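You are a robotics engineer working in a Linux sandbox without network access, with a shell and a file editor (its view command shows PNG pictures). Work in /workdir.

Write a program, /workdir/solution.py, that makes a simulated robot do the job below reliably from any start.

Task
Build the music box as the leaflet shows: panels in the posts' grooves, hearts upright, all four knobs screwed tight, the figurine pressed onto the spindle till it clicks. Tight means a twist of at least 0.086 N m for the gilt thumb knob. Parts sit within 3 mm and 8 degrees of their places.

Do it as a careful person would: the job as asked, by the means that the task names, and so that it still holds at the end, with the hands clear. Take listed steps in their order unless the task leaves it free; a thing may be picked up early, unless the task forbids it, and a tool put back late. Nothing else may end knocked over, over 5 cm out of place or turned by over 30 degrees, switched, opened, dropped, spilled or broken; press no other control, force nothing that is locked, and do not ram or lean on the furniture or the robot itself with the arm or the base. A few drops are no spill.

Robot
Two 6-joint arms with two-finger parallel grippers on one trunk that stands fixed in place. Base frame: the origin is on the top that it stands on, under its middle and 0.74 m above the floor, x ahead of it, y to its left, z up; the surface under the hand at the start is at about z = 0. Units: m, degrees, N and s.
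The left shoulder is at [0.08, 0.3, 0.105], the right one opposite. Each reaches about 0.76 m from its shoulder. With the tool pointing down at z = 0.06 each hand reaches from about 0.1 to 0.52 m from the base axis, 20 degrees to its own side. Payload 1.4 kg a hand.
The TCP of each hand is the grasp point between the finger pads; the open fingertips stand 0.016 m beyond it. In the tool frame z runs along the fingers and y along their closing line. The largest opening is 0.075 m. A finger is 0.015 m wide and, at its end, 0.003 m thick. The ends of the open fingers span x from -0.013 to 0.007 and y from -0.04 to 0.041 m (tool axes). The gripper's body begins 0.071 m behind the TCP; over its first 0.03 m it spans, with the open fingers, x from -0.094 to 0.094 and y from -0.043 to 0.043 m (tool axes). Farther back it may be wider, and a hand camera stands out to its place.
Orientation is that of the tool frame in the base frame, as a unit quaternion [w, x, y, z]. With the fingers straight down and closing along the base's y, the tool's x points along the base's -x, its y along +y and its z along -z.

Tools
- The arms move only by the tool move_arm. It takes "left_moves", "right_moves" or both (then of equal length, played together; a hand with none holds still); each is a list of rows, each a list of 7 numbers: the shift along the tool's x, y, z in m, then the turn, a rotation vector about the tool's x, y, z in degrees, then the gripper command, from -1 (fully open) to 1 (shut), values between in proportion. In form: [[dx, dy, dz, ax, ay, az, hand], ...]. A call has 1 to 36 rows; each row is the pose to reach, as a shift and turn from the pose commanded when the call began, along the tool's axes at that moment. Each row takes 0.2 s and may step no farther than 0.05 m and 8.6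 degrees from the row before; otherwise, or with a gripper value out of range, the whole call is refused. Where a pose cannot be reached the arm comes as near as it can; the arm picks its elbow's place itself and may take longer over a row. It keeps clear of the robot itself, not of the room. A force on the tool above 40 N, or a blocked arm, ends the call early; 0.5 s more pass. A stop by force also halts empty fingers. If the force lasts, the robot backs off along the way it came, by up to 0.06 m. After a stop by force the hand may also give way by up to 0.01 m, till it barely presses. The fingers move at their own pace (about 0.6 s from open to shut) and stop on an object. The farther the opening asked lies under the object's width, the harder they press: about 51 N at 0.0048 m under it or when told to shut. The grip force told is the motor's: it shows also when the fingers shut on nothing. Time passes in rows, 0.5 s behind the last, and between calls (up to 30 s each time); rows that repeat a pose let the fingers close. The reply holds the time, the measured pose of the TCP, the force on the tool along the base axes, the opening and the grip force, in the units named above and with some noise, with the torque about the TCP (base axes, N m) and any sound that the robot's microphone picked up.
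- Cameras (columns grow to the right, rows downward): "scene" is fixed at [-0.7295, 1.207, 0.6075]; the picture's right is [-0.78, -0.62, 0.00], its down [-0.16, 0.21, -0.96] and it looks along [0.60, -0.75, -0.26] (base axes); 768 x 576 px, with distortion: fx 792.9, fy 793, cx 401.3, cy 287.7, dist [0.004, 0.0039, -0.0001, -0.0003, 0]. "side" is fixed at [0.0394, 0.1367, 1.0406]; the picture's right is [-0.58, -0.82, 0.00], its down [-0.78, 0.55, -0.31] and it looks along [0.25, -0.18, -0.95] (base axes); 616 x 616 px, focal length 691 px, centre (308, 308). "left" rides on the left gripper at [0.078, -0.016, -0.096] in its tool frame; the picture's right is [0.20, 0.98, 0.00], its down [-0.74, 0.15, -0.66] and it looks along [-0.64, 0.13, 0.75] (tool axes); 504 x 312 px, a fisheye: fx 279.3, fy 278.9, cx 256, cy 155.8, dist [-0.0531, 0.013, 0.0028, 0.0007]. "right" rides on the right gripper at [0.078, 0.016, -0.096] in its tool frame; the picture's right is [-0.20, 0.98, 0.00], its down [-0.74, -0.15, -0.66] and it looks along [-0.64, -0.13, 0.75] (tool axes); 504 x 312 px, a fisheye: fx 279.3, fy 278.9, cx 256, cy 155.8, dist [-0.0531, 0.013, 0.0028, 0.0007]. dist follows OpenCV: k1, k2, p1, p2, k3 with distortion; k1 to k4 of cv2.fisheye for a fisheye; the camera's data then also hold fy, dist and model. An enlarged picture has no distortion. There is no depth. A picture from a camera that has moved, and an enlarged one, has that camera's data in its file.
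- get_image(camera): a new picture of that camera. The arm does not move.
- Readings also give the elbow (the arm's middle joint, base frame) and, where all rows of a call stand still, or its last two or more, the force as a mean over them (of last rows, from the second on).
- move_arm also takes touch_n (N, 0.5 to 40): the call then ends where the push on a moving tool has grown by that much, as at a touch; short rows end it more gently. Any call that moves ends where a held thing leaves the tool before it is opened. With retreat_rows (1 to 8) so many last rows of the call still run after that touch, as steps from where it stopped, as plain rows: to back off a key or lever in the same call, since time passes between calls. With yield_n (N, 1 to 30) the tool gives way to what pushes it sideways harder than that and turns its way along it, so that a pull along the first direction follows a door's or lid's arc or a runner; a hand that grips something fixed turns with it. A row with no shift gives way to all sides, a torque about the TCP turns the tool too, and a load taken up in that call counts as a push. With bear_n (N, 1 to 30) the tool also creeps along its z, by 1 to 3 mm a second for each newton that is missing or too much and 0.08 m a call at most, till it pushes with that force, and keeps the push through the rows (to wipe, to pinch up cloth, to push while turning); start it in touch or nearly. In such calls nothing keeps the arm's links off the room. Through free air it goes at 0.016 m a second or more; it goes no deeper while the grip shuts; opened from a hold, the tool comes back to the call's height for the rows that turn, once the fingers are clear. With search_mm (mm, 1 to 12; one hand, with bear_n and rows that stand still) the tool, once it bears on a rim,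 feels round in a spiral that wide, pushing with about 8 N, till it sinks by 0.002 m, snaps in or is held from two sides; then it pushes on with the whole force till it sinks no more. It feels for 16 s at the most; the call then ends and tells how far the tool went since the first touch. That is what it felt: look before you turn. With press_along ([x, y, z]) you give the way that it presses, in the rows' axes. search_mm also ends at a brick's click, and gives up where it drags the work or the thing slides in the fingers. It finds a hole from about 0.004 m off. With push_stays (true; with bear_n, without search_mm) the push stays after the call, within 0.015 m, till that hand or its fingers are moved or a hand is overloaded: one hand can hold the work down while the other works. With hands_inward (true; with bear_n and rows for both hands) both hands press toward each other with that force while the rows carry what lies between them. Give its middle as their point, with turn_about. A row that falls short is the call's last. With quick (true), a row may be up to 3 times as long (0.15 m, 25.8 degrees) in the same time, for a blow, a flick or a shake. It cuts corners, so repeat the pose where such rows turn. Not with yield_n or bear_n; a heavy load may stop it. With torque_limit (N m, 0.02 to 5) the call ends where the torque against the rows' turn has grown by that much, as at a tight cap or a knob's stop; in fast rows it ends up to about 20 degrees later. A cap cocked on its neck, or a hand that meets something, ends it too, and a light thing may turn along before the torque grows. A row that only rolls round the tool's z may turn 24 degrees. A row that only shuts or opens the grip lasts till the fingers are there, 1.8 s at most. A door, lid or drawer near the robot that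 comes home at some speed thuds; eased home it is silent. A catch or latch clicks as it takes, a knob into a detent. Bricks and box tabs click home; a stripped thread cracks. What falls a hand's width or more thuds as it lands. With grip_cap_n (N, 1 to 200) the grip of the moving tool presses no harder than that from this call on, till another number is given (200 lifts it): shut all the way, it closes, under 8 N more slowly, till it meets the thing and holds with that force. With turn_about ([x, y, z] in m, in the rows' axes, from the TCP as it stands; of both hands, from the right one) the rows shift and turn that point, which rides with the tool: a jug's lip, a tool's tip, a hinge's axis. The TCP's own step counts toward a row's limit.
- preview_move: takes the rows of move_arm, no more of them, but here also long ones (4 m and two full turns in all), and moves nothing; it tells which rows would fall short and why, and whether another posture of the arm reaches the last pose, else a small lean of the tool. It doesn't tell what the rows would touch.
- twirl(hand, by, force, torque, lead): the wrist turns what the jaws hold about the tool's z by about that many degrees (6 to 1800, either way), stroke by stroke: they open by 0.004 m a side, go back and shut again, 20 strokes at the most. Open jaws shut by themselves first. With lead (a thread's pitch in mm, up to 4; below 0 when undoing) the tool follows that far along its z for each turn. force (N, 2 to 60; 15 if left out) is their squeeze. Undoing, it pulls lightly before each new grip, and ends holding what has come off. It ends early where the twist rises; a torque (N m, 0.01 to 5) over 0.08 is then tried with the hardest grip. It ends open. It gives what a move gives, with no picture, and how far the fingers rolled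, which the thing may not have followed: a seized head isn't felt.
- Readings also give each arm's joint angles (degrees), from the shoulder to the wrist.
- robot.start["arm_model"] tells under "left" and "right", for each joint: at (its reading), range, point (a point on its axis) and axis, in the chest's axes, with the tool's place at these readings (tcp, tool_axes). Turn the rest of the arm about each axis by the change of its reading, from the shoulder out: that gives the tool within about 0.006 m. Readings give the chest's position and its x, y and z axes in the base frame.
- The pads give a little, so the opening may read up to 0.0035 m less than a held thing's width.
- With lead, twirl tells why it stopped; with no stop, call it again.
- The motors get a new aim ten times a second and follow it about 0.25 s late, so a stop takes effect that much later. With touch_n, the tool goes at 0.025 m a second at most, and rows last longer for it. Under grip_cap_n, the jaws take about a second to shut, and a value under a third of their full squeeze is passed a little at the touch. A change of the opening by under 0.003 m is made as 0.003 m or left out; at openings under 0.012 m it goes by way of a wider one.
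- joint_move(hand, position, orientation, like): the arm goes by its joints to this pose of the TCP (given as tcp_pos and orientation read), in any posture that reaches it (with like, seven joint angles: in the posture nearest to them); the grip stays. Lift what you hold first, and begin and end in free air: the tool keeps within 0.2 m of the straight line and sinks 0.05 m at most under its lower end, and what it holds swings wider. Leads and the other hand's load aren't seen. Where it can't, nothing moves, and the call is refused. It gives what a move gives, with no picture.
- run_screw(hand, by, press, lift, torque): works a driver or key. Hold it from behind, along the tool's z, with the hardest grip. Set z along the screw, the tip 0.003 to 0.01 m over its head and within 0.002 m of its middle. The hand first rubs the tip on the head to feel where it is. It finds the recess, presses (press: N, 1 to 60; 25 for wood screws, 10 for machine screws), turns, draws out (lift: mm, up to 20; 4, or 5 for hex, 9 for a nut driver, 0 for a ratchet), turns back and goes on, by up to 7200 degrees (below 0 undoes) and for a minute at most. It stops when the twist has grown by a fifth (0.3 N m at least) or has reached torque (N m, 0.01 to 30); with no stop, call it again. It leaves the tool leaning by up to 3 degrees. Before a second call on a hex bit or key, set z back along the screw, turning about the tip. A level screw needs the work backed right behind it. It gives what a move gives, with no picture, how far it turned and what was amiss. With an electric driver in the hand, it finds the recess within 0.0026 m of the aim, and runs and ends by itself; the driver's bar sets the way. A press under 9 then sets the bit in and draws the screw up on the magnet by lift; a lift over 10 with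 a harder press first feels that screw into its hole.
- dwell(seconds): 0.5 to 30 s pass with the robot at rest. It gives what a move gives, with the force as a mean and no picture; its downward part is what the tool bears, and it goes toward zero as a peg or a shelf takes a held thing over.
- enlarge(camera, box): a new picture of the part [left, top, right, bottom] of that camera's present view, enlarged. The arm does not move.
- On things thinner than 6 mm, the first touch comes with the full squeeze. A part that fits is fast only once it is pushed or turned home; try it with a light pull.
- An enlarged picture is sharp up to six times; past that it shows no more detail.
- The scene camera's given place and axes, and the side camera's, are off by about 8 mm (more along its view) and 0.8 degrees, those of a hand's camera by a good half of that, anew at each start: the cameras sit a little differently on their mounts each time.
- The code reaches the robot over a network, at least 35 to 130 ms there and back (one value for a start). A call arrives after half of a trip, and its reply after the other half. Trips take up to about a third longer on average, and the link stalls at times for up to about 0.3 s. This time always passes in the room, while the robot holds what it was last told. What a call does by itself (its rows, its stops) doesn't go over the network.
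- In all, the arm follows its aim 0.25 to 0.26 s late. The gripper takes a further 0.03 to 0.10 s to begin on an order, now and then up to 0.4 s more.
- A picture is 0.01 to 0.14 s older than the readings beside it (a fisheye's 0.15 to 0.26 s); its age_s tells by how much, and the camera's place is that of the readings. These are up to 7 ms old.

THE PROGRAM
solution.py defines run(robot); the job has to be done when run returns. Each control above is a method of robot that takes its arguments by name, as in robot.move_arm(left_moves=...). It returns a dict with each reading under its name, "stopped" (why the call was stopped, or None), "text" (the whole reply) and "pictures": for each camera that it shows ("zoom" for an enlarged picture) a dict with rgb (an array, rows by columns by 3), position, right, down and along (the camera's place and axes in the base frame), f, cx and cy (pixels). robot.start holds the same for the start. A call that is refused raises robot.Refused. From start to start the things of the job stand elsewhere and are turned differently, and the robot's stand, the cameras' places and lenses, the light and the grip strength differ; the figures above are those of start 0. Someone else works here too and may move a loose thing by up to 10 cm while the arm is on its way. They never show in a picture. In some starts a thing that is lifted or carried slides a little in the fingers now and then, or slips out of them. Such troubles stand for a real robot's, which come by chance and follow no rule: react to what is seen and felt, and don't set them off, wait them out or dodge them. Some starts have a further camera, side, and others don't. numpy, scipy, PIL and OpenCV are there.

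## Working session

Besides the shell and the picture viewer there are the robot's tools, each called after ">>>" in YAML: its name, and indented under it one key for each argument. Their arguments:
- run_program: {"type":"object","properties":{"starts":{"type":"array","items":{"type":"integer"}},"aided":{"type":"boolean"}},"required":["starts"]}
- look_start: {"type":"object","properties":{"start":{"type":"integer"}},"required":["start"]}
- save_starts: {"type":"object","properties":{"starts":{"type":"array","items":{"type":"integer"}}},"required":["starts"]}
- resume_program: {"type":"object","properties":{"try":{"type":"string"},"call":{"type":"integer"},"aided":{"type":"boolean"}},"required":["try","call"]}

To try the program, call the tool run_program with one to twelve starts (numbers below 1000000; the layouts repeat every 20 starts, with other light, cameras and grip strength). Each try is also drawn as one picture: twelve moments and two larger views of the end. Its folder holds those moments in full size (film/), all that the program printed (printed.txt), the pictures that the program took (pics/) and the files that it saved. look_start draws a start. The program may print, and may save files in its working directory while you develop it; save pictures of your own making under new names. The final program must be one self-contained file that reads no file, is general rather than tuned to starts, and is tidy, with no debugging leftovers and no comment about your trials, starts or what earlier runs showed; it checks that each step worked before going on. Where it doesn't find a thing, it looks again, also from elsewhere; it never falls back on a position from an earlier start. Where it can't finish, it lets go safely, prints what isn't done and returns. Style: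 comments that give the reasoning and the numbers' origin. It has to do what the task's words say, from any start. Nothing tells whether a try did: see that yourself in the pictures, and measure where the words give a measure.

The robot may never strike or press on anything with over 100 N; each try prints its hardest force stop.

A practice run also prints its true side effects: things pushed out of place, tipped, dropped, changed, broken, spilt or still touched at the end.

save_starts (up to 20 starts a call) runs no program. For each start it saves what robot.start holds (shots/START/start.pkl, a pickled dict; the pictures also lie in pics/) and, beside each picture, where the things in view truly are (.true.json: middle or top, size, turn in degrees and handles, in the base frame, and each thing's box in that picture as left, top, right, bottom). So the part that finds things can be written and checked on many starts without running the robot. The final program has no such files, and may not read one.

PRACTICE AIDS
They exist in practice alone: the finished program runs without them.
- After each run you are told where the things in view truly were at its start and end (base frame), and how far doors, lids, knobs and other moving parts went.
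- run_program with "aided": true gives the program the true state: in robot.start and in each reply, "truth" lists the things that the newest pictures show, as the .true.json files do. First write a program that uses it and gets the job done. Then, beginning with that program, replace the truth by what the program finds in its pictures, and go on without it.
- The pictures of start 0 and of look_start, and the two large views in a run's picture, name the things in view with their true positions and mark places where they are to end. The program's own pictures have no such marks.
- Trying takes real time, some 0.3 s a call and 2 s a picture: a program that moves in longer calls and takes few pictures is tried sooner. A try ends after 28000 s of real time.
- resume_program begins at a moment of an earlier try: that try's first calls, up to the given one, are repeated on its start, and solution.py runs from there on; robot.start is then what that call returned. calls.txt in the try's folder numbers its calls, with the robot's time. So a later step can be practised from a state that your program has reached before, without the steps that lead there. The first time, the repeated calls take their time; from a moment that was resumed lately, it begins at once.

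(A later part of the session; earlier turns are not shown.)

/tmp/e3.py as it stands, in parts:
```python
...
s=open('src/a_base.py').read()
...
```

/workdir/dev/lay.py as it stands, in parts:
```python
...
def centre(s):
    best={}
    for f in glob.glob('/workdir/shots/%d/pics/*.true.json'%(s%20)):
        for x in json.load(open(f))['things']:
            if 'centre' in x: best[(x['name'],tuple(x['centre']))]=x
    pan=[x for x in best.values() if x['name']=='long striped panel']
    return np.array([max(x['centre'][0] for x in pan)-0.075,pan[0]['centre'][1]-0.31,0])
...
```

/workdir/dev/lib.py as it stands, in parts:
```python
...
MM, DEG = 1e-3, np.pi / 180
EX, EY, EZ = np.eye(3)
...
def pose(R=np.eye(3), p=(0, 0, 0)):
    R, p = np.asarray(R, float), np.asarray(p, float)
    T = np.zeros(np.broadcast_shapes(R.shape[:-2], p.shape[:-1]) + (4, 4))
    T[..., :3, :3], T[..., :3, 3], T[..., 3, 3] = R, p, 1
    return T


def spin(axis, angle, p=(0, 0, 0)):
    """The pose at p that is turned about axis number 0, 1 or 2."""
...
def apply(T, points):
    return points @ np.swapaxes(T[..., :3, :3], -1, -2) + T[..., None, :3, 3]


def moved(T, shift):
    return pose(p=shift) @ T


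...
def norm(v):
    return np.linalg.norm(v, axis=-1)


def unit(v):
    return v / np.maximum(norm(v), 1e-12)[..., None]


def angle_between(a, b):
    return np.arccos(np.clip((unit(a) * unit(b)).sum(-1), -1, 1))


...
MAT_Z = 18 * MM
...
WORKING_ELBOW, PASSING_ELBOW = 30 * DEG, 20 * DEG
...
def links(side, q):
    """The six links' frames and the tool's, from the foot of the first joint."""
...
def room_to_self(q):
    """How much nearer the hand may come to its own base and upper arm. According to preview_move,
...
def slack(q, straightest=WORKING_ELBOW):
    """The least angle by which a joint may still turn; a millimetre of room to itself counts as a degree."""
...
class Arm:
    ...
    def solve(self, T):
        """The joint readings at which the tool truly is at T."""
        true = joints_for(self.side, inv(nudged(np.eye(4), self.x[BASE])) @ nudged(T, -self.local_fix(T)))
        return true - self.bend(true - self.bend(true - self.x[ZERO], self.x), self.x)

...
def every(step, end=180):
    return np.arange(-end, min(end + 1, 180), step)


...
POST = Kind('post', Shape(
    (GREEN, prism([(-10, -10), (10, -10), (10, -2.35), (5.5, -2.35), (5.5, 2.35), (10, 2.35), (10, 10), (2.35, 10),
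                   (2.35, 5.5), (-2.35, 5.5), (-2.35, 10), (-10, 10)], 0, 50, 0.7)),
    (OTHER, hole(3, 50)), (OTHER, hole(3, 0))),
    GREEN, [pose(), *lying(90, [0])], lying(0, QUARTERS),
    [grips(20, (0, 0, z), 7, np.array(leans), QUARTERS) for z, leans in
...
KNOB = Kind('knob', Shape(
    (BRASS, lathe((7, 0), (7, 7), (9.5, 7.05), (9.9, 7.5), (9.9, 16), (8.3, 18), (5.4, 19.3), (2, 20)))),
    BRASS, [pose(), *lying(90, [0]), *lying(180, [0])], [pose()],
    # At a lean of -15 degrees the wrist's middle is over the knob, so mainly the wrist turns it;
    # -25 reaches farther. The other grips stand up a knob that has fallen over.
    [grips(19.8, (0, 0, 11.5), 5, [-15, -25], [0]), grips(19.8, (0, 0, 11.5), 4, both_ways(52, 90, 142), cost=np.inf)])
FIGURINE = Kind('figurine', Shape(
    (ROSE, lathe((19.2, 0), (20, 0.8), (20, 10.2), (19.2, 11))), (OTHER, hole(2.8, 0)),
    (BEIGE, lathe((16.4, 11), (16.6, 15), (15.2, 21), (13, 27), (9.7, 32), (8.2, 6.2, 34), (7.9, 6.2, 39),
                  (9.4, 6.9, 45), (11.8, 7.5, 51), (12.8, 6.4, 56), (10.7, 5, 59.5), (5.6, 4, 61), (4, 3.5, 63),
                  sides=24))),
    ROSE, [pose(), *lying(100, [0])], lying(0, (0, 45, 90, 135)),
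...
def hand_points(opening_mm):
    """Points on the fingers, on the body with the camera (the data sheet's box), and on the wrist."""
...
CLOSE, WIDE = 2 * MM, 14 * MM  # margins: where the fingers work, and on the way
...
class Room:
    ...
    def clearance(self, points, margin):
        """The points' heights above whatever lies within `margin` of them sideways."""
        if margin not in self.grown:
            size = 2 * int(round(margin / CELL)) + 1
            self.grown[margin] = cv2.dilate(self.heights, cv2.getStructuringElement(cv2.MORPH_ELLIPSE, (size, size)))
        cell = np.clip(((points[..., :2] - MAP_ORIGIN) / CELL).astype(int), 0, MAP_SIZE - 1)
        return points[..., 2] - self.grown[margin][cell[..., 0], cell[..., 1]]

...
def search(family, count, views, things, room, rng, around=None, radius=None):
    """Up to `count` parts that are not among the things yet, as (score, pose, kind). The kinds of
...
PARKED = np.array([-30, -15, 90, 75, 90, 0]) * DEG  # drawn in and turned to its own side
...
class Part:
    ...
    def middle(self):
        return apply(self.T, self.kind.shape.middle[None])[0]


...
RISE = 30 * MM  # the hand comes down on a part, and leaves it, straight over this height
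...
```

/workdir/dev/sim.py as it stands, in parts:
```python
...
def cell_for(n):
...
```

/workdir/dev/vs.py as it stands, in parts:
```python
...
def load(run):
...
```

```bash
cd /workdir; grep -n "== plan\|short\|trouble\|state\|regain" runs/045_start76/log.txt | cut -c1-330 | sed -n 1,60p
```

```text
1:[-1] regain right [0. 0. 0. 0. 0. 0.] moved [ 0.  0. -0. -0. -0.  0.] at [ 0.6 25.8 73.8 81.4 89.3  1. ]
2:[0] regain left [0. 0. 0. 0. 0. 0.] moved [ 0. -0. -0. -0. -0.  0.] at [ 0.7 25.3 76.5 78.8 89.1  1. ]
3:[7] regain right [-0.3  1.4 -1.7  1.1  0.8  0.9] moved [ 0.1 -0.  -0.   0.  -0.1 -0. ] at [ 33.1  22.5  75.   79.  103.2 113.6]
5:[15] found short panel 0.70 [-104.7  310.1   41.4]
7:[15] found short panel 0.60 [-44.7 310.2  41.5]
20:[15] state 35
21:[15] == plan movement left 0.1 seat lean 8 > 7 t=76
27:[17] == plan movement left 0.0 seat lean 7 > 7 t=99
35:[20] state 57
36:[20] == plan post right 0.5 seat lean 10 > 10 t=122
42:[22] == plan post right 0.5 seat lean 10 > 10 t=142
55:[25] state 81
56:[25] == plan post left 6.5 regrip lean 40 > 50 t=174
57:[25] regain right [-0.1 -1.2 -1.3  0.7 -0.1 -0.5] moved [ 0.1  0.1  0.  -0.  -0.1  0.1] at [ 44.1  14.   92.9  64.9  81.6 -47. ]
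58:[25] regain left [ 0.8  0.7  1.2  0.2 -1.6  0.8] moved [-0.1  0.2 -0.  -0.1  0.2 -0. ] at [113.6  -2.6 142.3  59.1 122.6 -52.8]
60:[26] regain left [ 0.4  0.4  0.5  1.3 -1.6  0.6] moved [-0.1  0.  -0.  -0.1  0.2 -0. ] at [114.6  -4.8 143.6  57.4 123.  -51.7]
61:[26] regain left [ 0.   0.   0.   0.8 -1.4 -0. ] moved [ 0.  -0.   0.   0.   0.1 -0. ] at [114.5  -4.8 143.6  57.3 123.2 -51.7]
63:[26] short [ 0.6  4.5  3.4 -4.8 -1.3  0.7] [ 0.4 -2.   3.3] t: 204.8
72:[26] !! trouble Trouble('the left arm stopped: it fell short')
73:[26] state 97
74:[26] == plan post right 0.6 seat lean 20 > 20 t=208
75:[26] regain left [ 0.1  1.4  2.1 -2.5 -0.4  0. ] moved [ 0.1  0.1 -0.   0.  -0.1  0.1] at [113.9 -13.1 134.4  69.2 123.8 -52.7]
76:[26] regain right [-0.1  1.4 -1.9 -0.4  0.5  0.5] moved [-0.  -0.1 -0.   0.  -0.2 -0.1] at [34.2 44.5 50.  65.1 93.2  9.5]
82:[28] == plan post right 0.4 seat lean 20 > 20 t=231
93:[31] state 125
94:[31] == plan post left 1.3 seat lean 30 > 30 t=257
100:[33] == plan post left 0.9 seat lean 31 > 30 t=277
114:[36] state 157
115:[36] == plan post left 10.6 regrip lean 2 > 0 t=325
116:[36] regain left [ 0.   1.3 -1.2  0.4 -0.1 -0.8] moved [ 0.  -0.  -0.1  0.1  0.   0.1] at [ 54.7  35.9  63.3  59.3 113.5  51.7]
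122:[38] == plan post left 10.6 regrip lean 0 > 0 t=340
124:[39] state 172
125:[39] == plan post left 6.6 regrip lean 40 > 50 t=352
132:[41] == plan post left 5.8 regrip lean 40 > 50 t=363
133:[41] regain left [ 0.2  0.4  1.3 -1.4  1.5 -0.6] moved [-0.1 -0.1  0.1 -0.1  0.  -0.2] at [ 81.2  -5.5 139.8  50.2 137.6 -78.6]
135:[42] state 186
136:[42] == plan post left 0.6 seat lean 20 > 20 t=379
142:[44] == plan post left 0.4 seat lean 20 > 20 t=390
162:[51] state 223
163:[51] == plan long panel left 0.3 seat lean 15 > 15 t=475
164:[51] regain left [-0.1 -1.7 -1.1  0.8  0.   0. ] moved [-0.   0.1  0.1 -0.1 -0.1 -0. ] at [ 42.4  24.4  79.2  57.9 101.6  40.3]
171:[53] == plan long panel left 0.2 seat lean 15 > 15 t=487
186:[56] regain left [-0.  -1.5 -1.   0.5  0.3  0.1] moved [ 0.   0.1  0.  -0.  -0.1  0. ] at [ 53.1  24.7  76.   64.1  80.1 -35.5]
188:[58] state 253
189:[58] == plan long panel left 0.7 seat lean 22 > 22 t=546
195:[60] == plan long panel left 0.5 seat lean 22 > 22 t=556
207:[63] state 272
208:[63] == plan short panel left 0.3 seat lean 15 > 15 t=575
209:[64] spot short panel 0.55 [-0.   0.2 -0.1  0.2  0.2  0. ]
214:[65] == plan short panel left 0.2 seat lean 15 > 14 t=586
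226:[68] state 292
227:[68] == plan short panel left 1.5 seat lean 22 > 22 t=606
228:[69] spot short panel 0.46 [ 0.2  0.3 -0.4  0.2 -0.4  0. ]
234:[70] == plan short panel left 1.4 seat lean 23 > 22 t=619
246:[73] state 320
247:[73] == plan deck right 0.3 seat lean 15 > 15 t=651
253:[75] == plan deck right 0.2 seat lean 15 > 15 t=667
262:[78] state 342
263:[78] == plan knob right 0.7 seat lean 15 > 15 t=689
269:[80] == plan knob right 0.5 seat lean 16 > 14 t=701
```

```bash
cd /workdir && sed -n '56,73p;115,136p' runs/045_start76/log.txt | cut -c1-400; grep -n "fell short\|short \[" runs/0[2-4]*/log.txt | cut -c1-200 | head -20; ls runs/044_start76/pics | tail -8; for f in $(ls runs/044_start76/pics/*zoom.json | tail -4); do cat $f; echo; done; sed -n 150,176p runs/044_start76/calls.txt | tr '\n' ';'
```

```text
[25] == plan post left 6.5 regrip lean 40 > 50 t=174
[25] regain right [-0.1 -1.2 -1.3  0.7 -0.1 -0.5] moved [ 0.1  0.1  0.  -0.  -0.1  0.1] at [ 44.1  14.   92.9  64.9  81.6 -47. ]
[25] regain left [ 0.8  0.7  1.2  0.2 -1.6  0.8] moved [-0.1  0.2 -0.  -0.1  0.2 -0. ] at [113.6  -2.6 142.3  59.1 122.6 -52.8]
[26] spot post 0.74 [ 0.1 -0.7 -0.7 -3.2  0.3 -0.5]
[26] regain left [ 0.4  0.4  0.5  1.3 -1.6  0.6] moved [-0.1  0.  -0.  -0.1  0.2 -0. ] at [114.6  -4.8 143.6  57.4 123.  -51.7]
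[26] regain left [ 0.   0.   0.   0.8 -1.4 -0. ] moved [ 0.  -0.   0.   0.   0.1 -0. ] at [114.5  -4.8 143.6  57.3 123.2 -51.7]
[26] not settled [ 0.7  5.6  0.4  1.3  0.  -0.1]
[26] short [ 0.6  4.5  3.4 -4.8 -1.3  0.7] [ 0.4 -2.   3.3] t: 204.8
left_tcp_pos: [0.1154, 0.134, 0.0331]
left_orientation: [0.042, 0.948, 0.076, 0.307]
left_ft_force: [0.4, -2.0, 3.3]
left_ft_torque: [0.09, -0.04, 0.05]
left_gripper_width: 0.0478
left_gripper_force: 0.1
left_joint angles: [114.7, -3.2, 0.0, 144.9, 53.3, 123.2, -51.6]
left_elbow: [0.058, 0.
[26] !! trouble Trouble('the left arm stopped: it fell short')
[26] state 97
[36] == plan post left 10.6 regrip lean 2 > 0 t=325
[36] regain left [ 0.   1.3 -1.2  0.4 -0.1 -0.8] moved [ 0.  -0.  -0.1  0.1  0.   0.1] at [ 54.7  35.9  63.3  59.3 113.5  51.7]
[37] spot post 0.60 [ 0.3  0.8  0.   2.5 -0.4  0.2]
[37] settled after 1 [-0.1  0.   1.2  1.   0.6 -0.1]
[37] settled after 0 [-0.3 -0.7  0.6 -0.   0.1 -0.1]
[37] closed 19.2 of 20.0 50.5
[38] feel 0.59 [ 0.9  0.2 -0.   0.  -0.1  0. ]
[38] == plan post left 10.6 regrip lean 0 > 0 t=340
[39] feel 0.59 [-0.1 -0.   0.1  0.1 -0.   0.1]
[39] state 172
[39] == plan post left 6.6 regrip lean 40 > 50 t=352
[40] spot post 0.58 [-0.2 -0.   0.1  0.1  0.3 -0.1]
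[40] settled after 0 [-0.7  0.4 -0.   0.4  0.  -0.3]
[40] settled after 0 [-0.8  0.1 -0.3  0.1 -0.  -0.1]
[40] closed 19.2 of 20.0 50.9
[41] wide 0.44
[41] feel 0.51 [ 0.2  0.2  0.9  0.1 -0.   0.2]
[41] == plan post left 5.8 regrip lean 40 > 50 t=363
[41] regain left [ 0.2  0.4  1.3 -1.4  1.5 -0.6] moved [-0.1 -0.1  0.1 -0.1  0.  -0.2] at [ 81.2  -5.5 139.8  50.2 137.6 -78.6]
[42] feel 0.63 [ 0.5 -0.1 -0.6 -0.  -0.1 -0.1]
[42] state 186
[42] == plan post left 0.6 seat lean 20 > 20 t=379
runs/030_start36/log.txt:244:[89] short [ 0.3  0.9  4.7 -2.   1.7  0.8] [ 0.2 -0.6  1.6] t: 850.2
runs/030_start36/log.txt:253:[89] !! trouble Trouble('the left arm stopped: it fell short')
runs/032_start37/log.txt:107:[42] short [ 1.8 -0.9  4.5 -3.1  2.1  1.2] [4.4 0.9 2. ] t: 324.9
runs/032_start37/log.txt:116:[42] !! trouble Trouble('the right arm stopped: it fell short')
runs/045_start76/log.txt:63:[26] short [ 0.6  4.5  3.4 -4.8 -1.3  0.7] [ 0.4 -2.   3.3] t: 204.8
runs/045_start76/log.txt:72:[26] !! trouble Trouble('the left arm stopped: it fell short')
207_zoom.json
207_zoom.png
223_zoom.json
223_zoom.png
239_zoom.json
239_zoom.png
261_zoom.json
261_zoom.png
{"position": [0.1408, 0.1368, 0.2014], "right": [-0.0336, -0.9764, -0.2134], "down": [-0.9964, 0.0161, 0.083], "along": [-0.0776, 0.2154, -0.9735], "f": 821.0, "cx": 190.9, "cy": 364.8, "age_s": 0.183}
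{"position": [0.1456, 0.1366, 0.2008], "right": [-0.0393, -0.976, -0.2143], "down": [-0.9962, 0.0217, 0.0837], "along": [-0.077, 0.2169, -0.9732], "f": 817.1, "cx": 189.6, "cy": 348.9, "age_s": 0.174}
{"position": [0.1486, 0.141, 0.1953], "right": [-0.0264, -0.9774, -0.2098], "down": [-0.9931, 0.0017, 0.117], "along": [-0.1141, 0.2116, -0.9707], "f": 788.7, "cx": 180.0, "cy": 352.2, "age_s": 0.173}
{"position": [0.1413, 0.1413, 0.2022], "right": [-0.0384, -0.9793, -0.1984], "down": [-0.9964, 0.0225, 0.0814], "along": [-0.0753, 0.2009, -0.9767], "f": 819.7, "cx": 181.1, "cy": 361.8, "age_s": 0.193}
150 315.0 s move_arm;151 316.8 s move_arm;152 318.6 s move_arm;153 319.5 s move_arm;154 320.5 s move_arm;155 322.5 s move_arm;156 322.6 s enlarge;157 328.8 s move_arm;158 336.8 s move_arm;159 340.0 s move_arm;160 340.8 s joint_move;161 340.9 s enlarge;162 341.8 s move_arm;163 342.8 s move_arm;164 343.8 s move_arm;165 344.8 s move_arm;166 346.2 s joint_move;167 347.2 s move_arm;168 348.0 s move_arm;169 348.9 s move_arm;170 350.9 s move_arm;171 352.3 s joint_move;172 354.7 s move_arm;173 355.6 s joint_move;174 355.7 s enlarge;175 357.4 s move_arm;176 358.4 s move_arm;
```

```bash
cd /workdir/dev && cat > w62.py <<'E'
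from sim2 import *
def why(c,part,top=8):
    kind=part.kind;G=kind.grips;W=kind.widths
    lies = part.T @ spin(2, every(15) * DEG) if kind.round else part.T[None]
    for a in c.arms:
        room=c.room(a,[part],part.middle,PARKED)
        T=(lies[:,None]@G).reshape(-1,4,4);Wd=np.tile(W,len(lies));gi=np.tile(np.arange(len(G)),len(lies))
        leans=angle_between(T[:,:3,2],-EZ);level=abs(T[:,2,1])<np.sin(25*DEG)
        q=a.solve(T);s=slack(q);ab=slack(a.solve(moved(T,RISE*EZ)),PASSING_ELBOW)
        cl=np.array([room.clearance(apply(t,hand_points(round((w+4*MM)/MM))),CLOSE).min() for t,w in zip(T,Wd)])
        ok=level&(leans<75*DEG)
        print(' ',a.name,'base',(a.x[:2]/MM).round(),'dist %.0f'%(norm(part.middle[:2]-a.x[:2])/MM))
        idx=np.flatnonzero(ok);idx=idx[np.argsort(-np.minimum(s[idx]/DEG,cl[idx]/MM+6))][:top]
        for i in idx: print('    g%d lean %.0f slack %.0f above %.0f clear %.1f q'%(gi[i],leans[i]/DEG,s[i]/DEG,ab[i]/DEG,cl[i]/MM),(q[i]/DEG).round(),'self %.0f'%(room_to_self(q[i])/MM))
if __name__=='__main__':
    c=cell_for(2);ce=centre(2);print(ce)
    for a in c.arms: a.link=PARKED.copy()
    c.parts=[p for p in c.parts if p.kind in (FIGURINE,)]
    part=Part(KNOB,pose(p=np.r_[np.array([.161,-.34])-ce[:2],MAT_Z]));c.parts.append(part)
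    why(c,part)
    c=cell_for(16);ce=centre(16)
    for a in c.arms: a.link=PARKED.copy()
    part=min([p for p in c.parts if p.kind is POST],key=lambda p:p.middle[2]);print(part.middle+np.r_[ce[:2],0],part.T[:3,2])
    why(c,part)
E
python3 w62.py; grep -ln "preview" *.py
```

```text
[ 0.3 -0.1  0. ]
  right base [-235. -230.] dist 109
    g8 lean 52 slack -13 above -14 clear -13.3 q [ 30.  20. 135.  72. 113. -20.] self -13
    g2 lean 52 slack -13 above -14 clear -13.3 q [ 30.  20. 135.  72. 113. -20.] self -13
    g2 lean 52 slack -13 above -12 clear -13.3 q [ 40.  16. 141.  69. 117. -23.] self -13
    g8 lean 52 slack -13 above -12 clear -13.3 q [ 40.  16. 141.  69. 117. -23.] self -13
    g8 lean 52 slack -14 above -15 clear -13.3 q [ 20.  24. 130.  75. 110. -16.] self -14
    g2 lean 52 slack -14 above -15 clear -13.3 q [ 20.  24. 130.  75. 110. -16.] self -14
    g0 lean 15 slack -14 above -19 clear 5.0 q [-23. -39. 148.  69.  75. -83.] self -14
    g2 lean 52 slack -15 above -18 clear -13.3 q [ 10.  27. 125.  78. 106. -13.] self -15
  left base [-235.  370.] dist 648
    g0 lean 15 slack -27 above -27 clear -968.3 q [  81.   74.   14.  104.   81. -145.] self 66
    g1 lean 25 slack -30 above -30 clear -969.6 q [  79.   76.   14.  112.   76. -148.] self 42
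    g1 lean 25 slack -16 above -6 clear -972.7 q [ 84.  73.  14.  77. 110.  51.] self 151
    g1 lean 25 slack -16 above -6 clear -972.7 q [82. 73. 14. 70. 99. 20.] self 127
    g1 lean 25 slack -16 above -6 clear -972.7 q [ 83.  73.  14.  73. 105.  35.] self 137
    g0 lean 15 slack -16 above -6 clear -973.9 q [81. 74. 14. 79. 95. 20.] self 98
    g0 lean 15 slack -16 above -6 clear -973.9 q [ 81.  74.  14.  83. 102.  50.] self 131
    g0 lean 15 slack -16 above -6 clear -973.9 q [81. 74. 14. 80. 99. 35.] self 112
[0.2 0.2 0. ] [-1.  -0.1  0. ]
  right base [-285. -280.] dist 465
    g68 lean 0 slack 16 above 13 clear 3.0 q [  84.   44.   67.   68.   90. -102.] self 181
    g73 lean 0 slack 14 above 6 clear 3.0 q [73. 52. 53. 74. 90. 67.] self 179
    g0 lean 10 slack 21 above 19 clear 2.2 q [ 89.  43.  73.  63. 100. -97.] self 196
    g50 lean 10 slack 20 above 13 clear 2.0 q [ 78.  46.  62.  68. 100.  72.] self 200
    g92 lean 10 slack 11 above 6 clear 2.0 q [  79.   48.   60.   75.   80. -107.] self 157
    g1 lean 20 slack 24 above 22 clear 1.5 q [ 92.  43.  76.  60. 110. -94.] self 207
    g49 lean 20 slack 25 above 18 clear 1.3 q [ 82.  43.  68.  63. 109.  75.] self 202
    g2 lean 30 slack 27 above 25 clear 1.2 q [ 95.  44.  78.  57. 120. -91.] self 215
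  left base [-285.  320.] dist 171
    g73 lean 0 slack 35 above 28 clear 3.0 q [ 46. -12. 140.  52.  90.  52.] self 38
    g50 lean 10 slack 31 above 29 clear 2.0 q [ 56. -20. 144.  51.  99.  62.] self 40
    g49 lean 20 slack 28 above 29 clear 1.3 q [ 66. -24. 147.  50. 109.  71.] self 42
    g48 lean 30 slack 27 above 28 clear 0.8 q [ 77. -24. 148.  52. 120.  82.] self 30
    g47 lean 40 slack 18 above 23 clear 0.6 q [ 88. -20. 149.  55. 130.  95.] self 18
    g110 lean 10 slack 33 above 25 clear -3.5 q [ 38.  -2. 135.  55.  83.  43.] self 40
    g3 lean 40 slack -0 above -6 clear 1.1 q [111.   1. 149.  50. 125. -56.] self -0
    g111 lean 20 slack 29 above 21 clear -7.1 q [ 33.   7. 130.  59.  78.  37.] self 41
final_044.py
lib.py
x20.py
x21.py
```

```bash
cd /workdir && cat dev/x20.py dev/x21.py; grep -l "preview" runs/*/calls.txt | head; for d in $(grep -l "preview" runs/*/calls.txt | xargs -n1 dirname); do ls $d; head -c 1500 $d/printed.txt; done
```

```text
def run(robot):
    arm=Arm(robot,'left');rng=np.random.default_rng(1);out=[]
    # go to a folded posture first
    q0=np.array([50,0,110,50,90,0])*DEG
    arm.follow(np.linspace(arm.link,q0,15)[1:])
    n=0
    while n<330:
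        r=rng.uniform(.07,.26);az=rng.uniform(-20,110)*DEG
        p=np.array([r*np.cos(az),-r*np.sin(az),rng.uniform(.012,.07)])
        lean=rng.uniform(0,55)*DEG;d=rng.uniform(-np.pi,np.pi)
        T=pose(rot(lean*np.array([np.cos(d),np.sin(d),0])),p)@spin(2,rng.uniform(-np.pi,np.pi))@DOWN
        q=joints_for(-1,T)
        if slack(q)<4*DEG or apply(T,hand_points(40))[:,2].min()<0: continue
        n+=1
        path=np.linspace(arm.aim,q,7)[1:]
        local=inv(links(-1,arm.aim)[6])@links(-1,path)[6]
        rows=np.c_[local[:,:3,3],rotvec(local[:,:3,:3])/DEG,np.full(6,0.)]
        try: t=robot.preview_move(left_moves=rows.tolist())['text']
        except robot.Refused as e: t='REF '+str(e)
        out.append((q,t))
    pickle.dump(out,open('prev.pkl','wb'))
def run(robot):
    arm=Arm(robot,'right');rng=np.random.default_rng(1);out=[]
    q0=np.array([60,0,90,70,90,0])*DEG
    arm.follow(np.linspace(arm.link,q0,15)[1:])
    n=0
    while n<400:
        r=rng.uniform(.07,.18);az=rng.uniform(-50,40)*DEG
        p=np.array([r*np.cos(az),r*np.sin(az),rng.uniform(.012,.06)])
        lean=rng.uniform(0,50)*DEG;d=rng.uniform(-np.pi,np.pi)
        T=pose(rot(lean*np.array([np.cos(d),np.sin(d),0])),p)@spin(2,rng.uniform(-np.pi,np.pi))@DOWN
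        q=joints_for(1,inv(arm.foot)@T)
        P=apply(T,hand_points(40))
        if slack(q)<4*DEG or P[:,2].min()<0 or not 0.0<norm(P[:,:2]).min()<.09: continue
        n+=1
        path=np.linspace(arm.aim,q,4)[1:]
        local=inv(links(1,arm.aim)[6])@links(1,path)[6]
        rows=np.c_[local[:,:3,3],rotvec(local[:,:3,:3])/DEG,np.full(3,0.)]
        try: t=robot.preview_move(right_moves=rows.tolist())['text']
        except robot.Refused as e: t='REF '+str(e)
        out.append((q,T,t))
    pickle.dump(out,open('prev.pkl','wb'))
runs/003_start0/calls.txt
runs/028_start26/calls.txt
runs/029_start5/calls.txt
calls.txt
film
film.png
pics
printed.txt
solution.py
2 /workdir/runs/003_start0
>> preview_move {'right_moves': [[0, 0.1, 0, 0, 0, 0, -1], [0, 0.1, -0.1, 0, 0, 0, -1]]} real 0.15 [] ['right hand would fall short']
right hand would fall short: row 2 (row 2: joint 4 at its end (1 is at the shoulder); short by 0.081 m and 0.0 degrees; no clear posture reaches the last pose from here; it does with the tool turned by [21.0, -21.0, -1.0] degrees about the base axes)
>> move_arm {'right_moves': [[0, 0.03, 0, 0, 0, 0, -1], [0, 0.06, 0, 0, 0, 0, -1], [0, 0.09, 0, 0, 0, 0, -1], [0, 0.12, 0, 0, 0, 0, -1], [0, 0.15, 0, 0, 0, 0, -1], [0, 0.18, 0, 0, 0, 0, -1]]} real 1.19 [] ["right joints allow a turn about the tool's z of"]
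t: 1.9
left_tcp_pos: [0.3946, 0.2931, 0.1174]
left_orientation: [-0.01, -0.002, 1.0, -0.007]
left_ft_force: [0.3, 0.3, -0.3]
left_ft_torque: [0.01, -0.02, 0.01]
left_gripper_width: 0.0749
left_gripper_force: 0.1
left_joint angles: [0.7, 25.0, 0.0, 76.0, 80.2, 89.1, 0.8]
left_elbow: [0.1912, 0.298, 0.3441]
right_tcp_pos: [0.4001, -0.1167, 0.1254]
right_orientation: [0.002, -0.01, 1.0, 0.011]
right_ft_force: [-7.3, -2.7, -3.2]
right_ft_torque: [-0.02, -0.05, 0.11]
right_gripper_width: 0.0749
right_gripper_force: 0.1
right_joint angles: [25.2, 35.9, 0.0, 57.1, 86.2, 88.9, 24.1]
right_elbow: [0.2179, -0.2259, 0.3191]
right joints allow a turn about the tool's z of: [90.0, -10.0]
chest position: [-0.0, 0.0001, 0.1051]
chest axes: [[1.0, 0.0, 0.0], [0.0, 1.0, 0.0], [0.0, 0.0, 1.0]]
>> move_arm {'right_moves': [[0.03, 0.0, 0, calls.txt
film
film.png
pics
prev.pkl
printed.txt
solution.py
calls.txt
film
film.png
pics
prev.pkl
printed.txt
solution.py
```

```bash
cd /workdir/dev && cat > pv.py <<'E'
from lib import *
import pickle,re,collections
A=pickle.load(open('../runs/028_start26/prev.pkl','rb'));B=pickle.load(open('../runs/029_start5/prev.pkl','rb'))
for name,D in (('A',A),('B',B)):
    cnt=collections.Counter(re.sub(r'[-\d.]+','#',d[-1])[:170] for d in D)
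    for t,n in cnt.most_common(8): print(name,n,t)
for d in A[:400]:
    q=d[0];s=room_to_self(q)/MM
    if -25<s<25 : print('%4.0f'%s,(q/DEG).round(),d[-1][-150:] if 'short' in d[-1] else 'ok') if np.random.rand()<.2 else None
E
python3 pv.py
```

```text
A 184 every row is in reach
A 40 left hand would fall short: row #, # (row #: the arm would meet the robot's body; short by # m and # degrees; no clear posture reaches the last pose from here)
A 38 left hand would fall short: row # (row #: the arm would meet the robot's body; short by # m and # degrees; no clear posture reaches the last pose from here; it does with 
A 21 left hand would fall short: row #, #, # (row #: the arm would meet the robot's body; short by # m and # degrees; no clear posture reaches the last pose from here)
A 18 left hand would fall short: row #, # (row #: the arm would meet the robot's body; short by # m and # degrees; no clear posture reaches the last pose from here; it does wi
A 15 left hand would fall short: row # (row #: the arm would meet the robot's body; short by # m and # degrees; no clear posture reaches the last pose from here)
A 5 left hand would fall short: row #, #, # (row #: the arm would meet the robot's body; short by # m and # degrees; no clear posture reaches the last pose from here; it does
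A 3 left hand would fall short: row # (row #: joint # at its end (# is at the shoulder); short by # m and # degrees; another posture of the arm reaches the last pose)
B 234 every row is in reach
B 100 right hand would fall short: row # (row #: the arm would meet the robot's body; short by # m and # degrees; no clear posture reaches the last pose from here; it does with
B 47 right hand would fall short: row # (row #: the arm would meet the robot's body; short by # m and # degrees; no clear posture reaches the last pose from here)
B 9 right hand would fall short: row #, # (row #: the arm would meet the robot's body; short by # m and # degrees; no clear posture reaches the last pose from here)
B 5 right hand would fall short: row # (row #: the arm would meet the robot's body; short by # m and # degrees; another posture of the arm reaches the last pose)
B 4 right hand would fall short: row #, # (row #: the arm would meet the robot's body; short by # m and # degrees; no clear posture reaches the last pose from here; it does w
B 1 right hand would fall short: row #, # (row #: the arm would meet the robot's body; short by # m and # degrees; another posture of the arm reaches the last pose)
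 -14 [ 91. -45. 154.  54. 109.  53.] uld fall short: row 6 (row 6: the arm would meet the robot's body; short by 0.013 m and 1.0 degrees; no clear posture reaches the last pose from here)
 -14 [  92.   -8.  134.   68.  100. -108.] ok
 -20 [113. -27. 158.  63. 121. -27.] l short: row 4, 5, 6 (row 4: the arm would meet the robot's body; short by 0.025 m and 11.0 degrees; no clear posture reaches the last pose from here)
 -23 [ 34.  -5. 136.  72.  98.  35.] ok
   4 [ 35.  -5. 140.  63. 114. -66.] ok
  24 [ 18.  25. 120.  83. 120.  59.] ok
   4 [ 29.  -8. 131.  50.  74. -11.] ok
 -22 [ 80. -30. 147.  64.  91.  38.] uld fall short: row 6 (row 6: the arm would meet the robot's body; short by 0.036 m and 3.0 degrees; no clear posture reaches the last pose from here)
   7 [ 65.   8. 123.  64. 136.  22.] ok
   1 [ 72.  -7. 134.  71.  92.  58.] 7 m and 8.0 degrees; no clear posture reaches the last pose from here; it does with the tool turned by [29.0, -7.0, -4.0] degrees about the base axes)
  -4 [ 77.  20. 129.  76. 124. -91.] ok
 -12 [ 57.  -5. 144.  48.  45.  13.] ok
 -17 [-52.   4. 138.  67.  57.  78.]  short: row 6 (row 6: joint 6 at its end (1 is at the shoulder); short by 0.012 m and 111.0 degrees; another posture of the arm reaches the last pose)
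  17 [ 94. -12. 135.  59.  90.  97.]  fall short: row 5, 6 (row 5: the arm would meet the robot's body; short by 0.038 m and 9.0 degrees; another posture of the arm reaches the last pose)
  16 [ 36. -17. 141.  63.  72. -75.] ok
  19 [ 75. -24. 148.  48. 108. -73.] ok
  19 [  49.   19.  128.   69.  126. -101.] ok
  15 [ 73. -12. 130.  46.  94.   9.] ok
  22 [ 19.  17. 117.  83. 103.  57.] ok
   6 [ 110.   -7.  138.   55.  109. -105.] m and 19.0 degrees; no clear posture reaches the last pose from here; it does with the tool turned by [-8.0, -12.0, -3.0] degrees about the base axes)
 -20 [120. -30. 147.  63.  89. -83.]  fall short: row 5, 6 (row 5: the arm would meet the robot's body; short by 0.004 m and 2.0 degrees; no clear posture reaches the last pose from here)
  -7 [ 33. -39. 149.  59. 114.  97.] ok
  -9 [ 20.  -4. 136.  64.  74. 102.] ok
 -12 [ 99. -18. 140.  71.  92. -76.]  fall short: row 5, 6 (row 5: the arm would meet the robot's body; short by 0.006 m and 4.0 degrees; no clear posture reaches the last pose from here)
  17 [ 40.  -7. 133.  48.  81.  22.] ok
  13 [  9. -11. 131.  51. 119.  29.] ok
   8 [ 30. -19. 144.  57.  73.  72.] ok
  -8 [ 48.  16. 120.  84.  62. -38.] ok
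```

```bash
cd /workdir/dev && cat > pv2.py <<'E'
from lib import *
import pickle,re,collections
A=pickle.load(open('../runs/028_start26/prev.pkl','rb'))
rows=[]
for q,t in A:
    T=links(1,q)[6];tip=apply(T,np.array([[0,0,.011]]))[0];r=norm(tip[:2])
    if r<.125 and q[0]<85*DEG:
        rad=unit(tip*(1,1,0));tan=np.cross(EZ,rad)
        m=re.search(r'short by ([\d.]+) m and ([\d.]+)',t)
        rows.append((r,'r %.0f z %.0f  z.rad %.2f z.tan %.2f  x.rad %.2f x.tan %.2f self %4.0f'%(r/MM,tip[2]/MM,T[:3,2]@rad,T[:3,2]@tan,T[:3,0]@rad,T[:3,0]@tan,room_to_self(q)/MM),(q/DEG).round(),'ok' if not m else m.groups()))
for r in sorted(rows,key=lambda r:r[0]): print(*r[1:])
E
python3 pv2.py
```

```text
r 72 z 41  z.rad -0.44 z.tan 0.41  x.rad 0.25 x.tan 0.91 self  -48 [ 31.  -1. 139.  79.  88.  60.] ('0.037', '17.0')
r 75 z 25  z.rad -0.12 z.tan -0.02  x.rad -0.07 x.tan -1.00 self  -46 [ 78. -34. 149.  72.  88. -60.] ('0.034', '14.0')
r 75 z 20  z.rad 0.16 z.tan -0.15  x.rad -0.60 x.tan 0.77 self  -41 [ 56. -53. 154.  69.  98.  45.] ('0.007', '1.0')
r 76 z 18  z.rad 0.01 z.tan -0.31  x.rad -0.22 x.tan -0.93 self  -42 [ 37. -24. 151.  66. 102. -27.] ('0.015', '2.0')
r 76 z 40  z.rad -0.08 z.tan -0.13  x.rad -0.83 x.tan -0.55 self  -64 [ 45. -27. 144.  70.  95. -13.] ('0.041', '5.0')
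r 76 z 19  z.rad 0.14 z.tan -0.28  x.rad -0.24 x.tan -0.94 self  -40 [ 52. -31. 154.  67. 106. -20.] ('0.031', '5.0')
r 77 z 18  z.rad -0.11 z.tan 0.13  x.rad -0.47 x.tan 0.87 self  -40 [ 55. -25. 149.  66.  86.  33.] ('0.034', '6.0')
r 78 z 44  z.rad 0.04 z.tan 0.17  x.rad -0.31 x.tan -0.93 self  -45 [ 72. -46. 147.  75.  81. -64.] ('0.014', '6.0')
r 80 z 37  z.rad 0.00 z.tan 0.02  x.rad -0.17 x.tan 0.99 self  -42 [  1. -41. 149.  73.  89.  52.] ('0.01', '5.0')
r 81 z 31  z.rad 0.24 z.tan -0.03  x.rad -0.15 x.tan 0.99 self  -39 [-47. -59. 154.  73.  82.  41.] ('0.023', '14.0')
r 81 z 23  z.rad 0.01 z.tan 0.26  x.rad -0.82 x.tan 0.56 self  -78 [ 62. -25. 148.  65.  77.   3.] ('0.033', '4.0')
r 82 z 35  z.rad 0.06 z.tan 0.28  x.rad -0.36 x.tan -0.89 self  -39 [  0. -45. 149.  74.  74. -74.] ('0.016', '2.0')
r 83 z 57  z.rad -0.11 z.tan 0.20  x.rad 0.48 x.tan 0.87 self  -42 [ 39. -33. 144.  82.  86.  75.] ('0.011', '5.0')
r 83 z 34  z.rad 0.39 z.tan 0.04  x.rad -0.44 x.tan -0.87 self  -41 [ 53. -67. 155.  73. 104. -20.] ('0.038', '4.0')
r 84 z 34  z.rad 0.23 z.tan -0.05  x.rad 0.24 x.tan 0.97 self  -40 [ 40. -63. 154.  77.  83.  59.] ('0.039', '12.0')
r 84 z 26  z.rad -0.56 z.tan 0.32  x.rad -0.57 x.tan 0.53 self  -31 [ 43.  14. 132.  73.  84.  17.] ok
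r 85 z 45  z.rad -0.52 z.tan -0.49  x.rad -0.82 x.tan 0.52 self  -28 [ 14.  11. 130.  82. 109.  50.] ok
r 85 z 21  z.rad -0.69 z.tan 0.04  x.rad -0.05 x.tan 0.99 self  -33 [ 57.  12. 133.  79.  97.  74.] ('0.004', '2.0')
r 85 z 28  z.rad 0.24 z.tan 0.21  x.rad -0.10 x.tan -0.97 self  -35 [ 66. -64. 155.  74.  79. -75.] ('0.033', '13.0')
r 85 z 39  z.rad -0.14 z.tan 0.07  x.rad 0.25 x.tan 0.97 self  -36 [ 18. -33. 146.  76.  90.  75.] ('0.009', '4.0')
r 86 z 51  z.rad 0.50 z.tan 0.40  x.rad -0.82 x.tan 0.50 self  -64 [-75. -35. 150.  79.  53. -49.] ('0.034', '11.0')
r 87 z 57  z.rad 0.07 z.tan -0.14  x.rad -0.45 x.tan -0.89 self  -36 [ 19. -37. 144.  74.  99. -29.] ('0.019', '2.0')
r 88 z 36  z.rad 0.03 z.tan 0.13  x.rad 0.42 x.tan 0.90 self  -47 [  8. -42. 151.  75.  83.  71.] ('0.019', '12.0')
r 89 z 28  z.rad -0.25 z.tan -0.39  x.rad -0.18 x.tan 0.92 self  -33 [ 56. -20. 143.  77. 109.  97.] ('0.025', '12.0')
r 89 z 58  z.rad 0.39 z.tan -0.63  x.rad 0.17 x.tan -0.67 self  -40 [ 68.  -4. 149.  76. 116. -15.] ('0.021', '5.0')
r 90 z 23  z.rad -0.49 z.tan -0.09  x.rad 0.02 x.tan 0.99 self  -30 [ 33.  -6. 138.  76. 100.  86.] ('0.006', '4.0')
r 90 z 35  z.rad 0.41 z.tan 0.31  x.rad 0.66 x.tan 0.55 self  -63 [-56. -33. 159.  78.  69.  38.] ('0.005', '3.0')
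r 91 z 19  z.rad 0.07 z.tan -0.05  x.rad -0.96 x.tan 0.27 self  -73 [-14. -35. 150.  61.  93.  15.] ('0.021', '6.0')
r 91 z 34  z.rad -0.33 z.tan 0.15  x.rad -0.61 x.tan 0.71 self  -27 [ -8.  -7. 138.  71.  88.  29.] ok
r 91 z 58  z.rad -0.15 z.tan 0.65  x.rad 0.38 x.tan 0.73 self  -29 [ 28.   0. 139.  81.  76.  49.] ('0.016', '8.0')
r 91 z 47  z.rad 0.57 z.tan 0.25  x.rad 0.30 x.tan 0.82 self  -50 [-107.  -30.  158.   79.   61.    4.] ('0.005', '3.0')
r 92 z 29  z.rad -0.71 z.tan 0.07  x.rad -0.70 x.tan 0.05 self  -34 [ 34.  22. 126.  78.  88.   1.] ok
r 92 z 33  z.rad -0.38 z.tan -0.14  x.rad -0.78 x.tan 0.57 self  -23 [ 34.  -5. 136.  72.  98.  35.] ok
r 93 z 50  z.rad 0.25 z.tan 0.07  x.rad -0.88 x.tan 0.44 self  -75 [ 65. -48. 147.  68.  82.   7.] ('0.018', '1.0')
r 93 z 36  z.rad 0.00 z.tan 0.04  x.rad -0.67 x.tan -0.74 self  -26 [ -5. -34. 146.  67.  88. -36.] ('0.021', '2.0')
r 93 z 52  z.rad 0.31 z.tan 0.25  x.rad -0.53 x.tan -0.75 self  -29 [ 39. -58. 149.  74.  72. -62.] ('0.006', '2.0')
r 94 z 18  z.rad 0.26 z.tan -0.14  x.rad -0.80 x.tan 0.52 self  -43 [  7. -52. 155.  62.  98.  33.] ('0.025', '9.0')
r 95 z 37  z.rad -0.47 z.tan -0.19  x.rad 0.27 x.tan 0.90 self  -39 [-22. -12. 137.  83. 102. 111.] ('0.033', '249.0')
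r 95 z 28  z.rad 0.40 z.tan -0.36  x.rad -0.90 x.tan -0.33 self  -70 [ 30. -39. 153.  67. 122.  35.] ('0.047', '10.0')
r 95 z 13  z.rad 0.03 z.tan 0.02  x.rad 0.54 x.tan -0.84 self  -62 [ 39. -49. 156.  71.  90. -96.] ('0.025', '9.0')
r 95 z 56  z.rad -0.01 z.tan 0.03  x.rad -0.99 x.tan 0.13 self  -71 [ 56. -29. 139.  70.  88.   3.] ('0.037', '4.0')
r 96 z 55  z.rad -0.03 z.tan 0.01  x.rad -0.02 x.tan 1.00 self  -30 [-24. -37. 143.  75.  90.  65.] ('0.03', '23.0')
r 97 z 46  z.rad 0.13 z.tan 0.10  x.rad 0.70 x.tan 0.70 self  -69 [-24. -51. 151.  80.  81.  86.] ('0.019', '18.0')
r 97 z 58  z.rad 0.00 z.tan 0.03  x.rad -0.86 x.tan -0.52 self  -42 [ -9. -31. 140.  71.  88. -24.] ('0.013', '2.0')
r 97 z 22  z.rad -0.33 z.tan -0.04  x.rad -0.24 x.tan 0.97 self  -23 [-19. -12. 141.  70.  96.  65.] ('0.01', '7.0')
r 97 z 14  z.rad -0.27 z.tan 0.03  x.rad -0.64 x.tan 0.74 self  -18 [ 57. -10. 142.  64.  92.  36.] ok
r 97 z 8  z.rad 0.17 z.tan 0.41  x.rad 0.27 x.tan 0.86 self  -20 [-61. -18. 155.  61.  70.  42.] ('0.004', '3.0')
r 99 z 21  z.rad 0.63 z.tan 0.19  x.rad -0.61 x.tan 0.72 self  -47 [ 18. -48. 161.  72.  49. -36.] ('0.01', '1.0')
r 99 z 25  z.rad -0.36 z.tan -0.43  x.rad 0.62 x.tan -0.77 self  -39 [ 80.  -3. 141.  76.  96. -85.] ('0.008', '5.0')
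r 99 z 52  z.rad 0.06 z.tan -0.31  x.rad -0.08 x.tan 0.95 self  -27 [-11. -43. 145.  78. 108.  93.] ('0.004', '3.0')
r 100 z 22  z.rad 0.07 z.tan 0.19  x.rad -0.19 x.tan 0.97 self  -19 [-44. -31. 151.  64.  79.  40.] ('0.024', '20.0')
r 100 z 27  z.rad 0.08 z.tan -0.19  x.rad 0.19 x.tan 0.97 self  -41 [-22. -50. 152.  72. 100.  93.] ('0.021', '14.0')
r 100 z 26  z.rad 0.01 z.tan -0.02  x.rad -0.28 x.tan -0.96 self  -20 [ 74. -35. 149.  65.  91. -51.] ('0.009', '4.0')
r 101 z 15  z.rad 0.16 z.tan 0.11  x.rad 0.53 x.tan 0.83 self  -59 [ 48. -49. 158.  70.  79.  74.] ('0.041', '14.0')
r 101 z 26  z.rad -0.00 z.tan -0.02  x.rad -0.62 x.tan 0.78 self  -22 [ 80. -30. 147.  64.  91.  38.] ('0.036', '3.0')
r 102 z 30  z.rad -0.13 z.tan 0.26  x.rad -0.68 x.tan 0.68 self  -38 [ 18. -13. 141.  66.  80.  19.] ok
r 104 z 21  z.rad -0.54 z.tan -0.15  x.rad 0.28 x.tan 0.90 self  -33 [ 42.  -3. 136.  80. 101. 112.] ('0.021', '13.0')
r 104 z 38  z.rad -0.01 z.tan -0.29  x.rad 0.23 x.tan -0.93 self  -21 [ 28. -25. 146.  71. 102. -58.] ('0.038', '9.0')
r 104 z 54  z.rad -0.07 z.tan 0.65  x.rad -0.96 x.tan -0.24 self  -19 [ 36.  -5. 134.  79.  60. -58.] ok
r 105 z 34  z.rad -0.55 z.tan 0.57  x.rad -0.33 x.tan 0.53 self  -13 [  6.  26. 125.  79.  77.  18.] ok
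r 106 z 56  z.rad 0.65 z.tan -0.01  x.rad -0.68 x.tan 0.45 self  -70 [ 57. -77. 154.  70.  66.  -6.] ('0.03', '4.0')
r 107 z 46  z.rad -0.11 z.tan 0.32  x.rad -0.36 x.tan 0.87 self  -15 [ 77. -14. 139.  71.  78.  32.] ('0.01', '2.0')
r 107 z 31  z.rad -0.01 z.tan -0.48  x.rad -0.92 x.tan 0.35 self  -27 [ 34. -16. 141.  68. 116.  52.] ok
r 109 z 18  z.rad -0.03 z.tan 0.10  x.rad -0.39 x.tan 0.91 self  -10 [  4. -25. 147.  61.  85.  43.] ('0.009', '4.0')
r 109 z 56  z.rad 0.43 z.tan 0.48  x.rad -0.90 x.tan 0.24 self  -75 [ 42. -31. 146.  73.  51. -47.] ('0.006', '1.0')
r 110 z 34  z.rad 0.39 z.tan 0.43  x.rad -0.18 x.tan -0.83 self  -24 [  52.  -53.  154.   77.   55. -111.] ('0.033', '16.0')
r 111 z 54  z.rad 0.56 z.tan 0.08  x.rad -0.72 x.tan -0.46 self  -55 [ 65. -72. 153.  65.  90. -21.] ('0.022', '4.0')
r 112 z 48  z.rad 0.30 z.tan 0.02  x.rad 0.14 x.tan 0.99 self  -33 [ 64. -55. 152.  71.  77.  58.] ('0.027', '5.0')
r 114 z 21  z.rad 0.09 z.tan -0.07  x.rad 0.47 x.tan -0.88 self  -56 [ 74. -43. 154.  67.  96. -86.] ('0.004', '2.0')
r 115 z 12  z.rad -0.21 z.tan -0.04  x.rad -0.17 x.tan -0.98 self   -4 [ 38. -15. 143.  63.  89. -62.] ok
r 116 z 29  z.rad 0.16 z.tan -0.13  x.rad -0.89 x.tan -0.46 self  -67 [ 55. -32. 147.  59. 100.  -8.] ('0.032', '4.0')
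r 116 z 50  z.rad 0.11 z.tan 0.28  x.rad -0.82 x.tan 0.57 self  -55 [ 69. -24. 141.  66.  73.   6.] ('0.017', '2.0')
r 117 z 59  z.rad -0.33 z.tan -0.01  x.rad -0.03 x.tan 1.00 self  -11 [ 54. -13. 132.  80.  95.  75.] ok
r 118 z 49  z.rad -0.45 z.tan -0.35  x.rad -0.85 x.tan 0.45 self   -1 [ 73.   8. 125.  79. 105.  38.] ok
r 118 z 52  z.rad 0.13 z.tan 0.03  x.rad 0.19 x.tan 0.98 self  -31 [ 22. -43. 147.  71.  85.  72.] ('0.023', '15.0')
r 119 z 57  z.rad 0.29 z.tan -0.18  x.rad 0.14 x.tan 0.98 self  -33 [  7. -59. 149.  71.  97.  85.] ('0.007', '4.0')
r 120 z 33  z.rad 0.43 z.tan 0.32  x.rad 0.74 x.tan 0.42 self  -91 [  5. -37. 161.  73.  62.  64.] ('0.003', '2.0')
r 121 z 35  z.rad -0.17 z.tan -0.43  x.rad -0.27 x.tan 0.89 self   -2 [ 62. -16. 138.  74. 112.  93.] ok
r 121 z 19  z.rad 0.25 z.tan -0.57  x.rad -0.56 x.tan 0.58 self    5 [ 58. -27. 150.  67. 127.  90.] ('0.02', '8.0')
r 121 z 32  z.rad 0.12 z.tan -0.10  x.rad -0.99 x.tan 0.02 self  -76 [ 37. -30. 144.  59.  96.   8.] ('0.008', '1.0')
r 121 z 39  z.rad -0.10 z.tan 0.56  x.rad -0.88 x.tan 0.34 self  -50 [-43.   2. 134.  70.  66. -12.] ('0.006', '4.0')
r 122 z 37  z.rad -0.39 z.tan -0.17  x.rad -0.92 x.tan 0.04 self  -31 [ 47.   5. 128.  72.  97.   9.] ok
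r 123 z 10  z.rad -0.11 z.tan -0.00  x.rad 0.62 x.tan -0.78 self  -71 [  27.  -31.  151.   66.   88. -112.] ('0.024', '11.0')
r 123 z 35  z.rad -0.31 z.tan 0.06  x.rad -0.26 x.tan 0.96 self    1 [ 72.  -7. 134.  71.  92.  58.] ('0.027', '8.0')
r 124 z 42  z.rad 0.21 z.tan 0.50  x.rad 0.21 x.tan 0.82 self  -15 [  9. -15. 148.  67.  64.  43.] ('0.02', '15.0')
```

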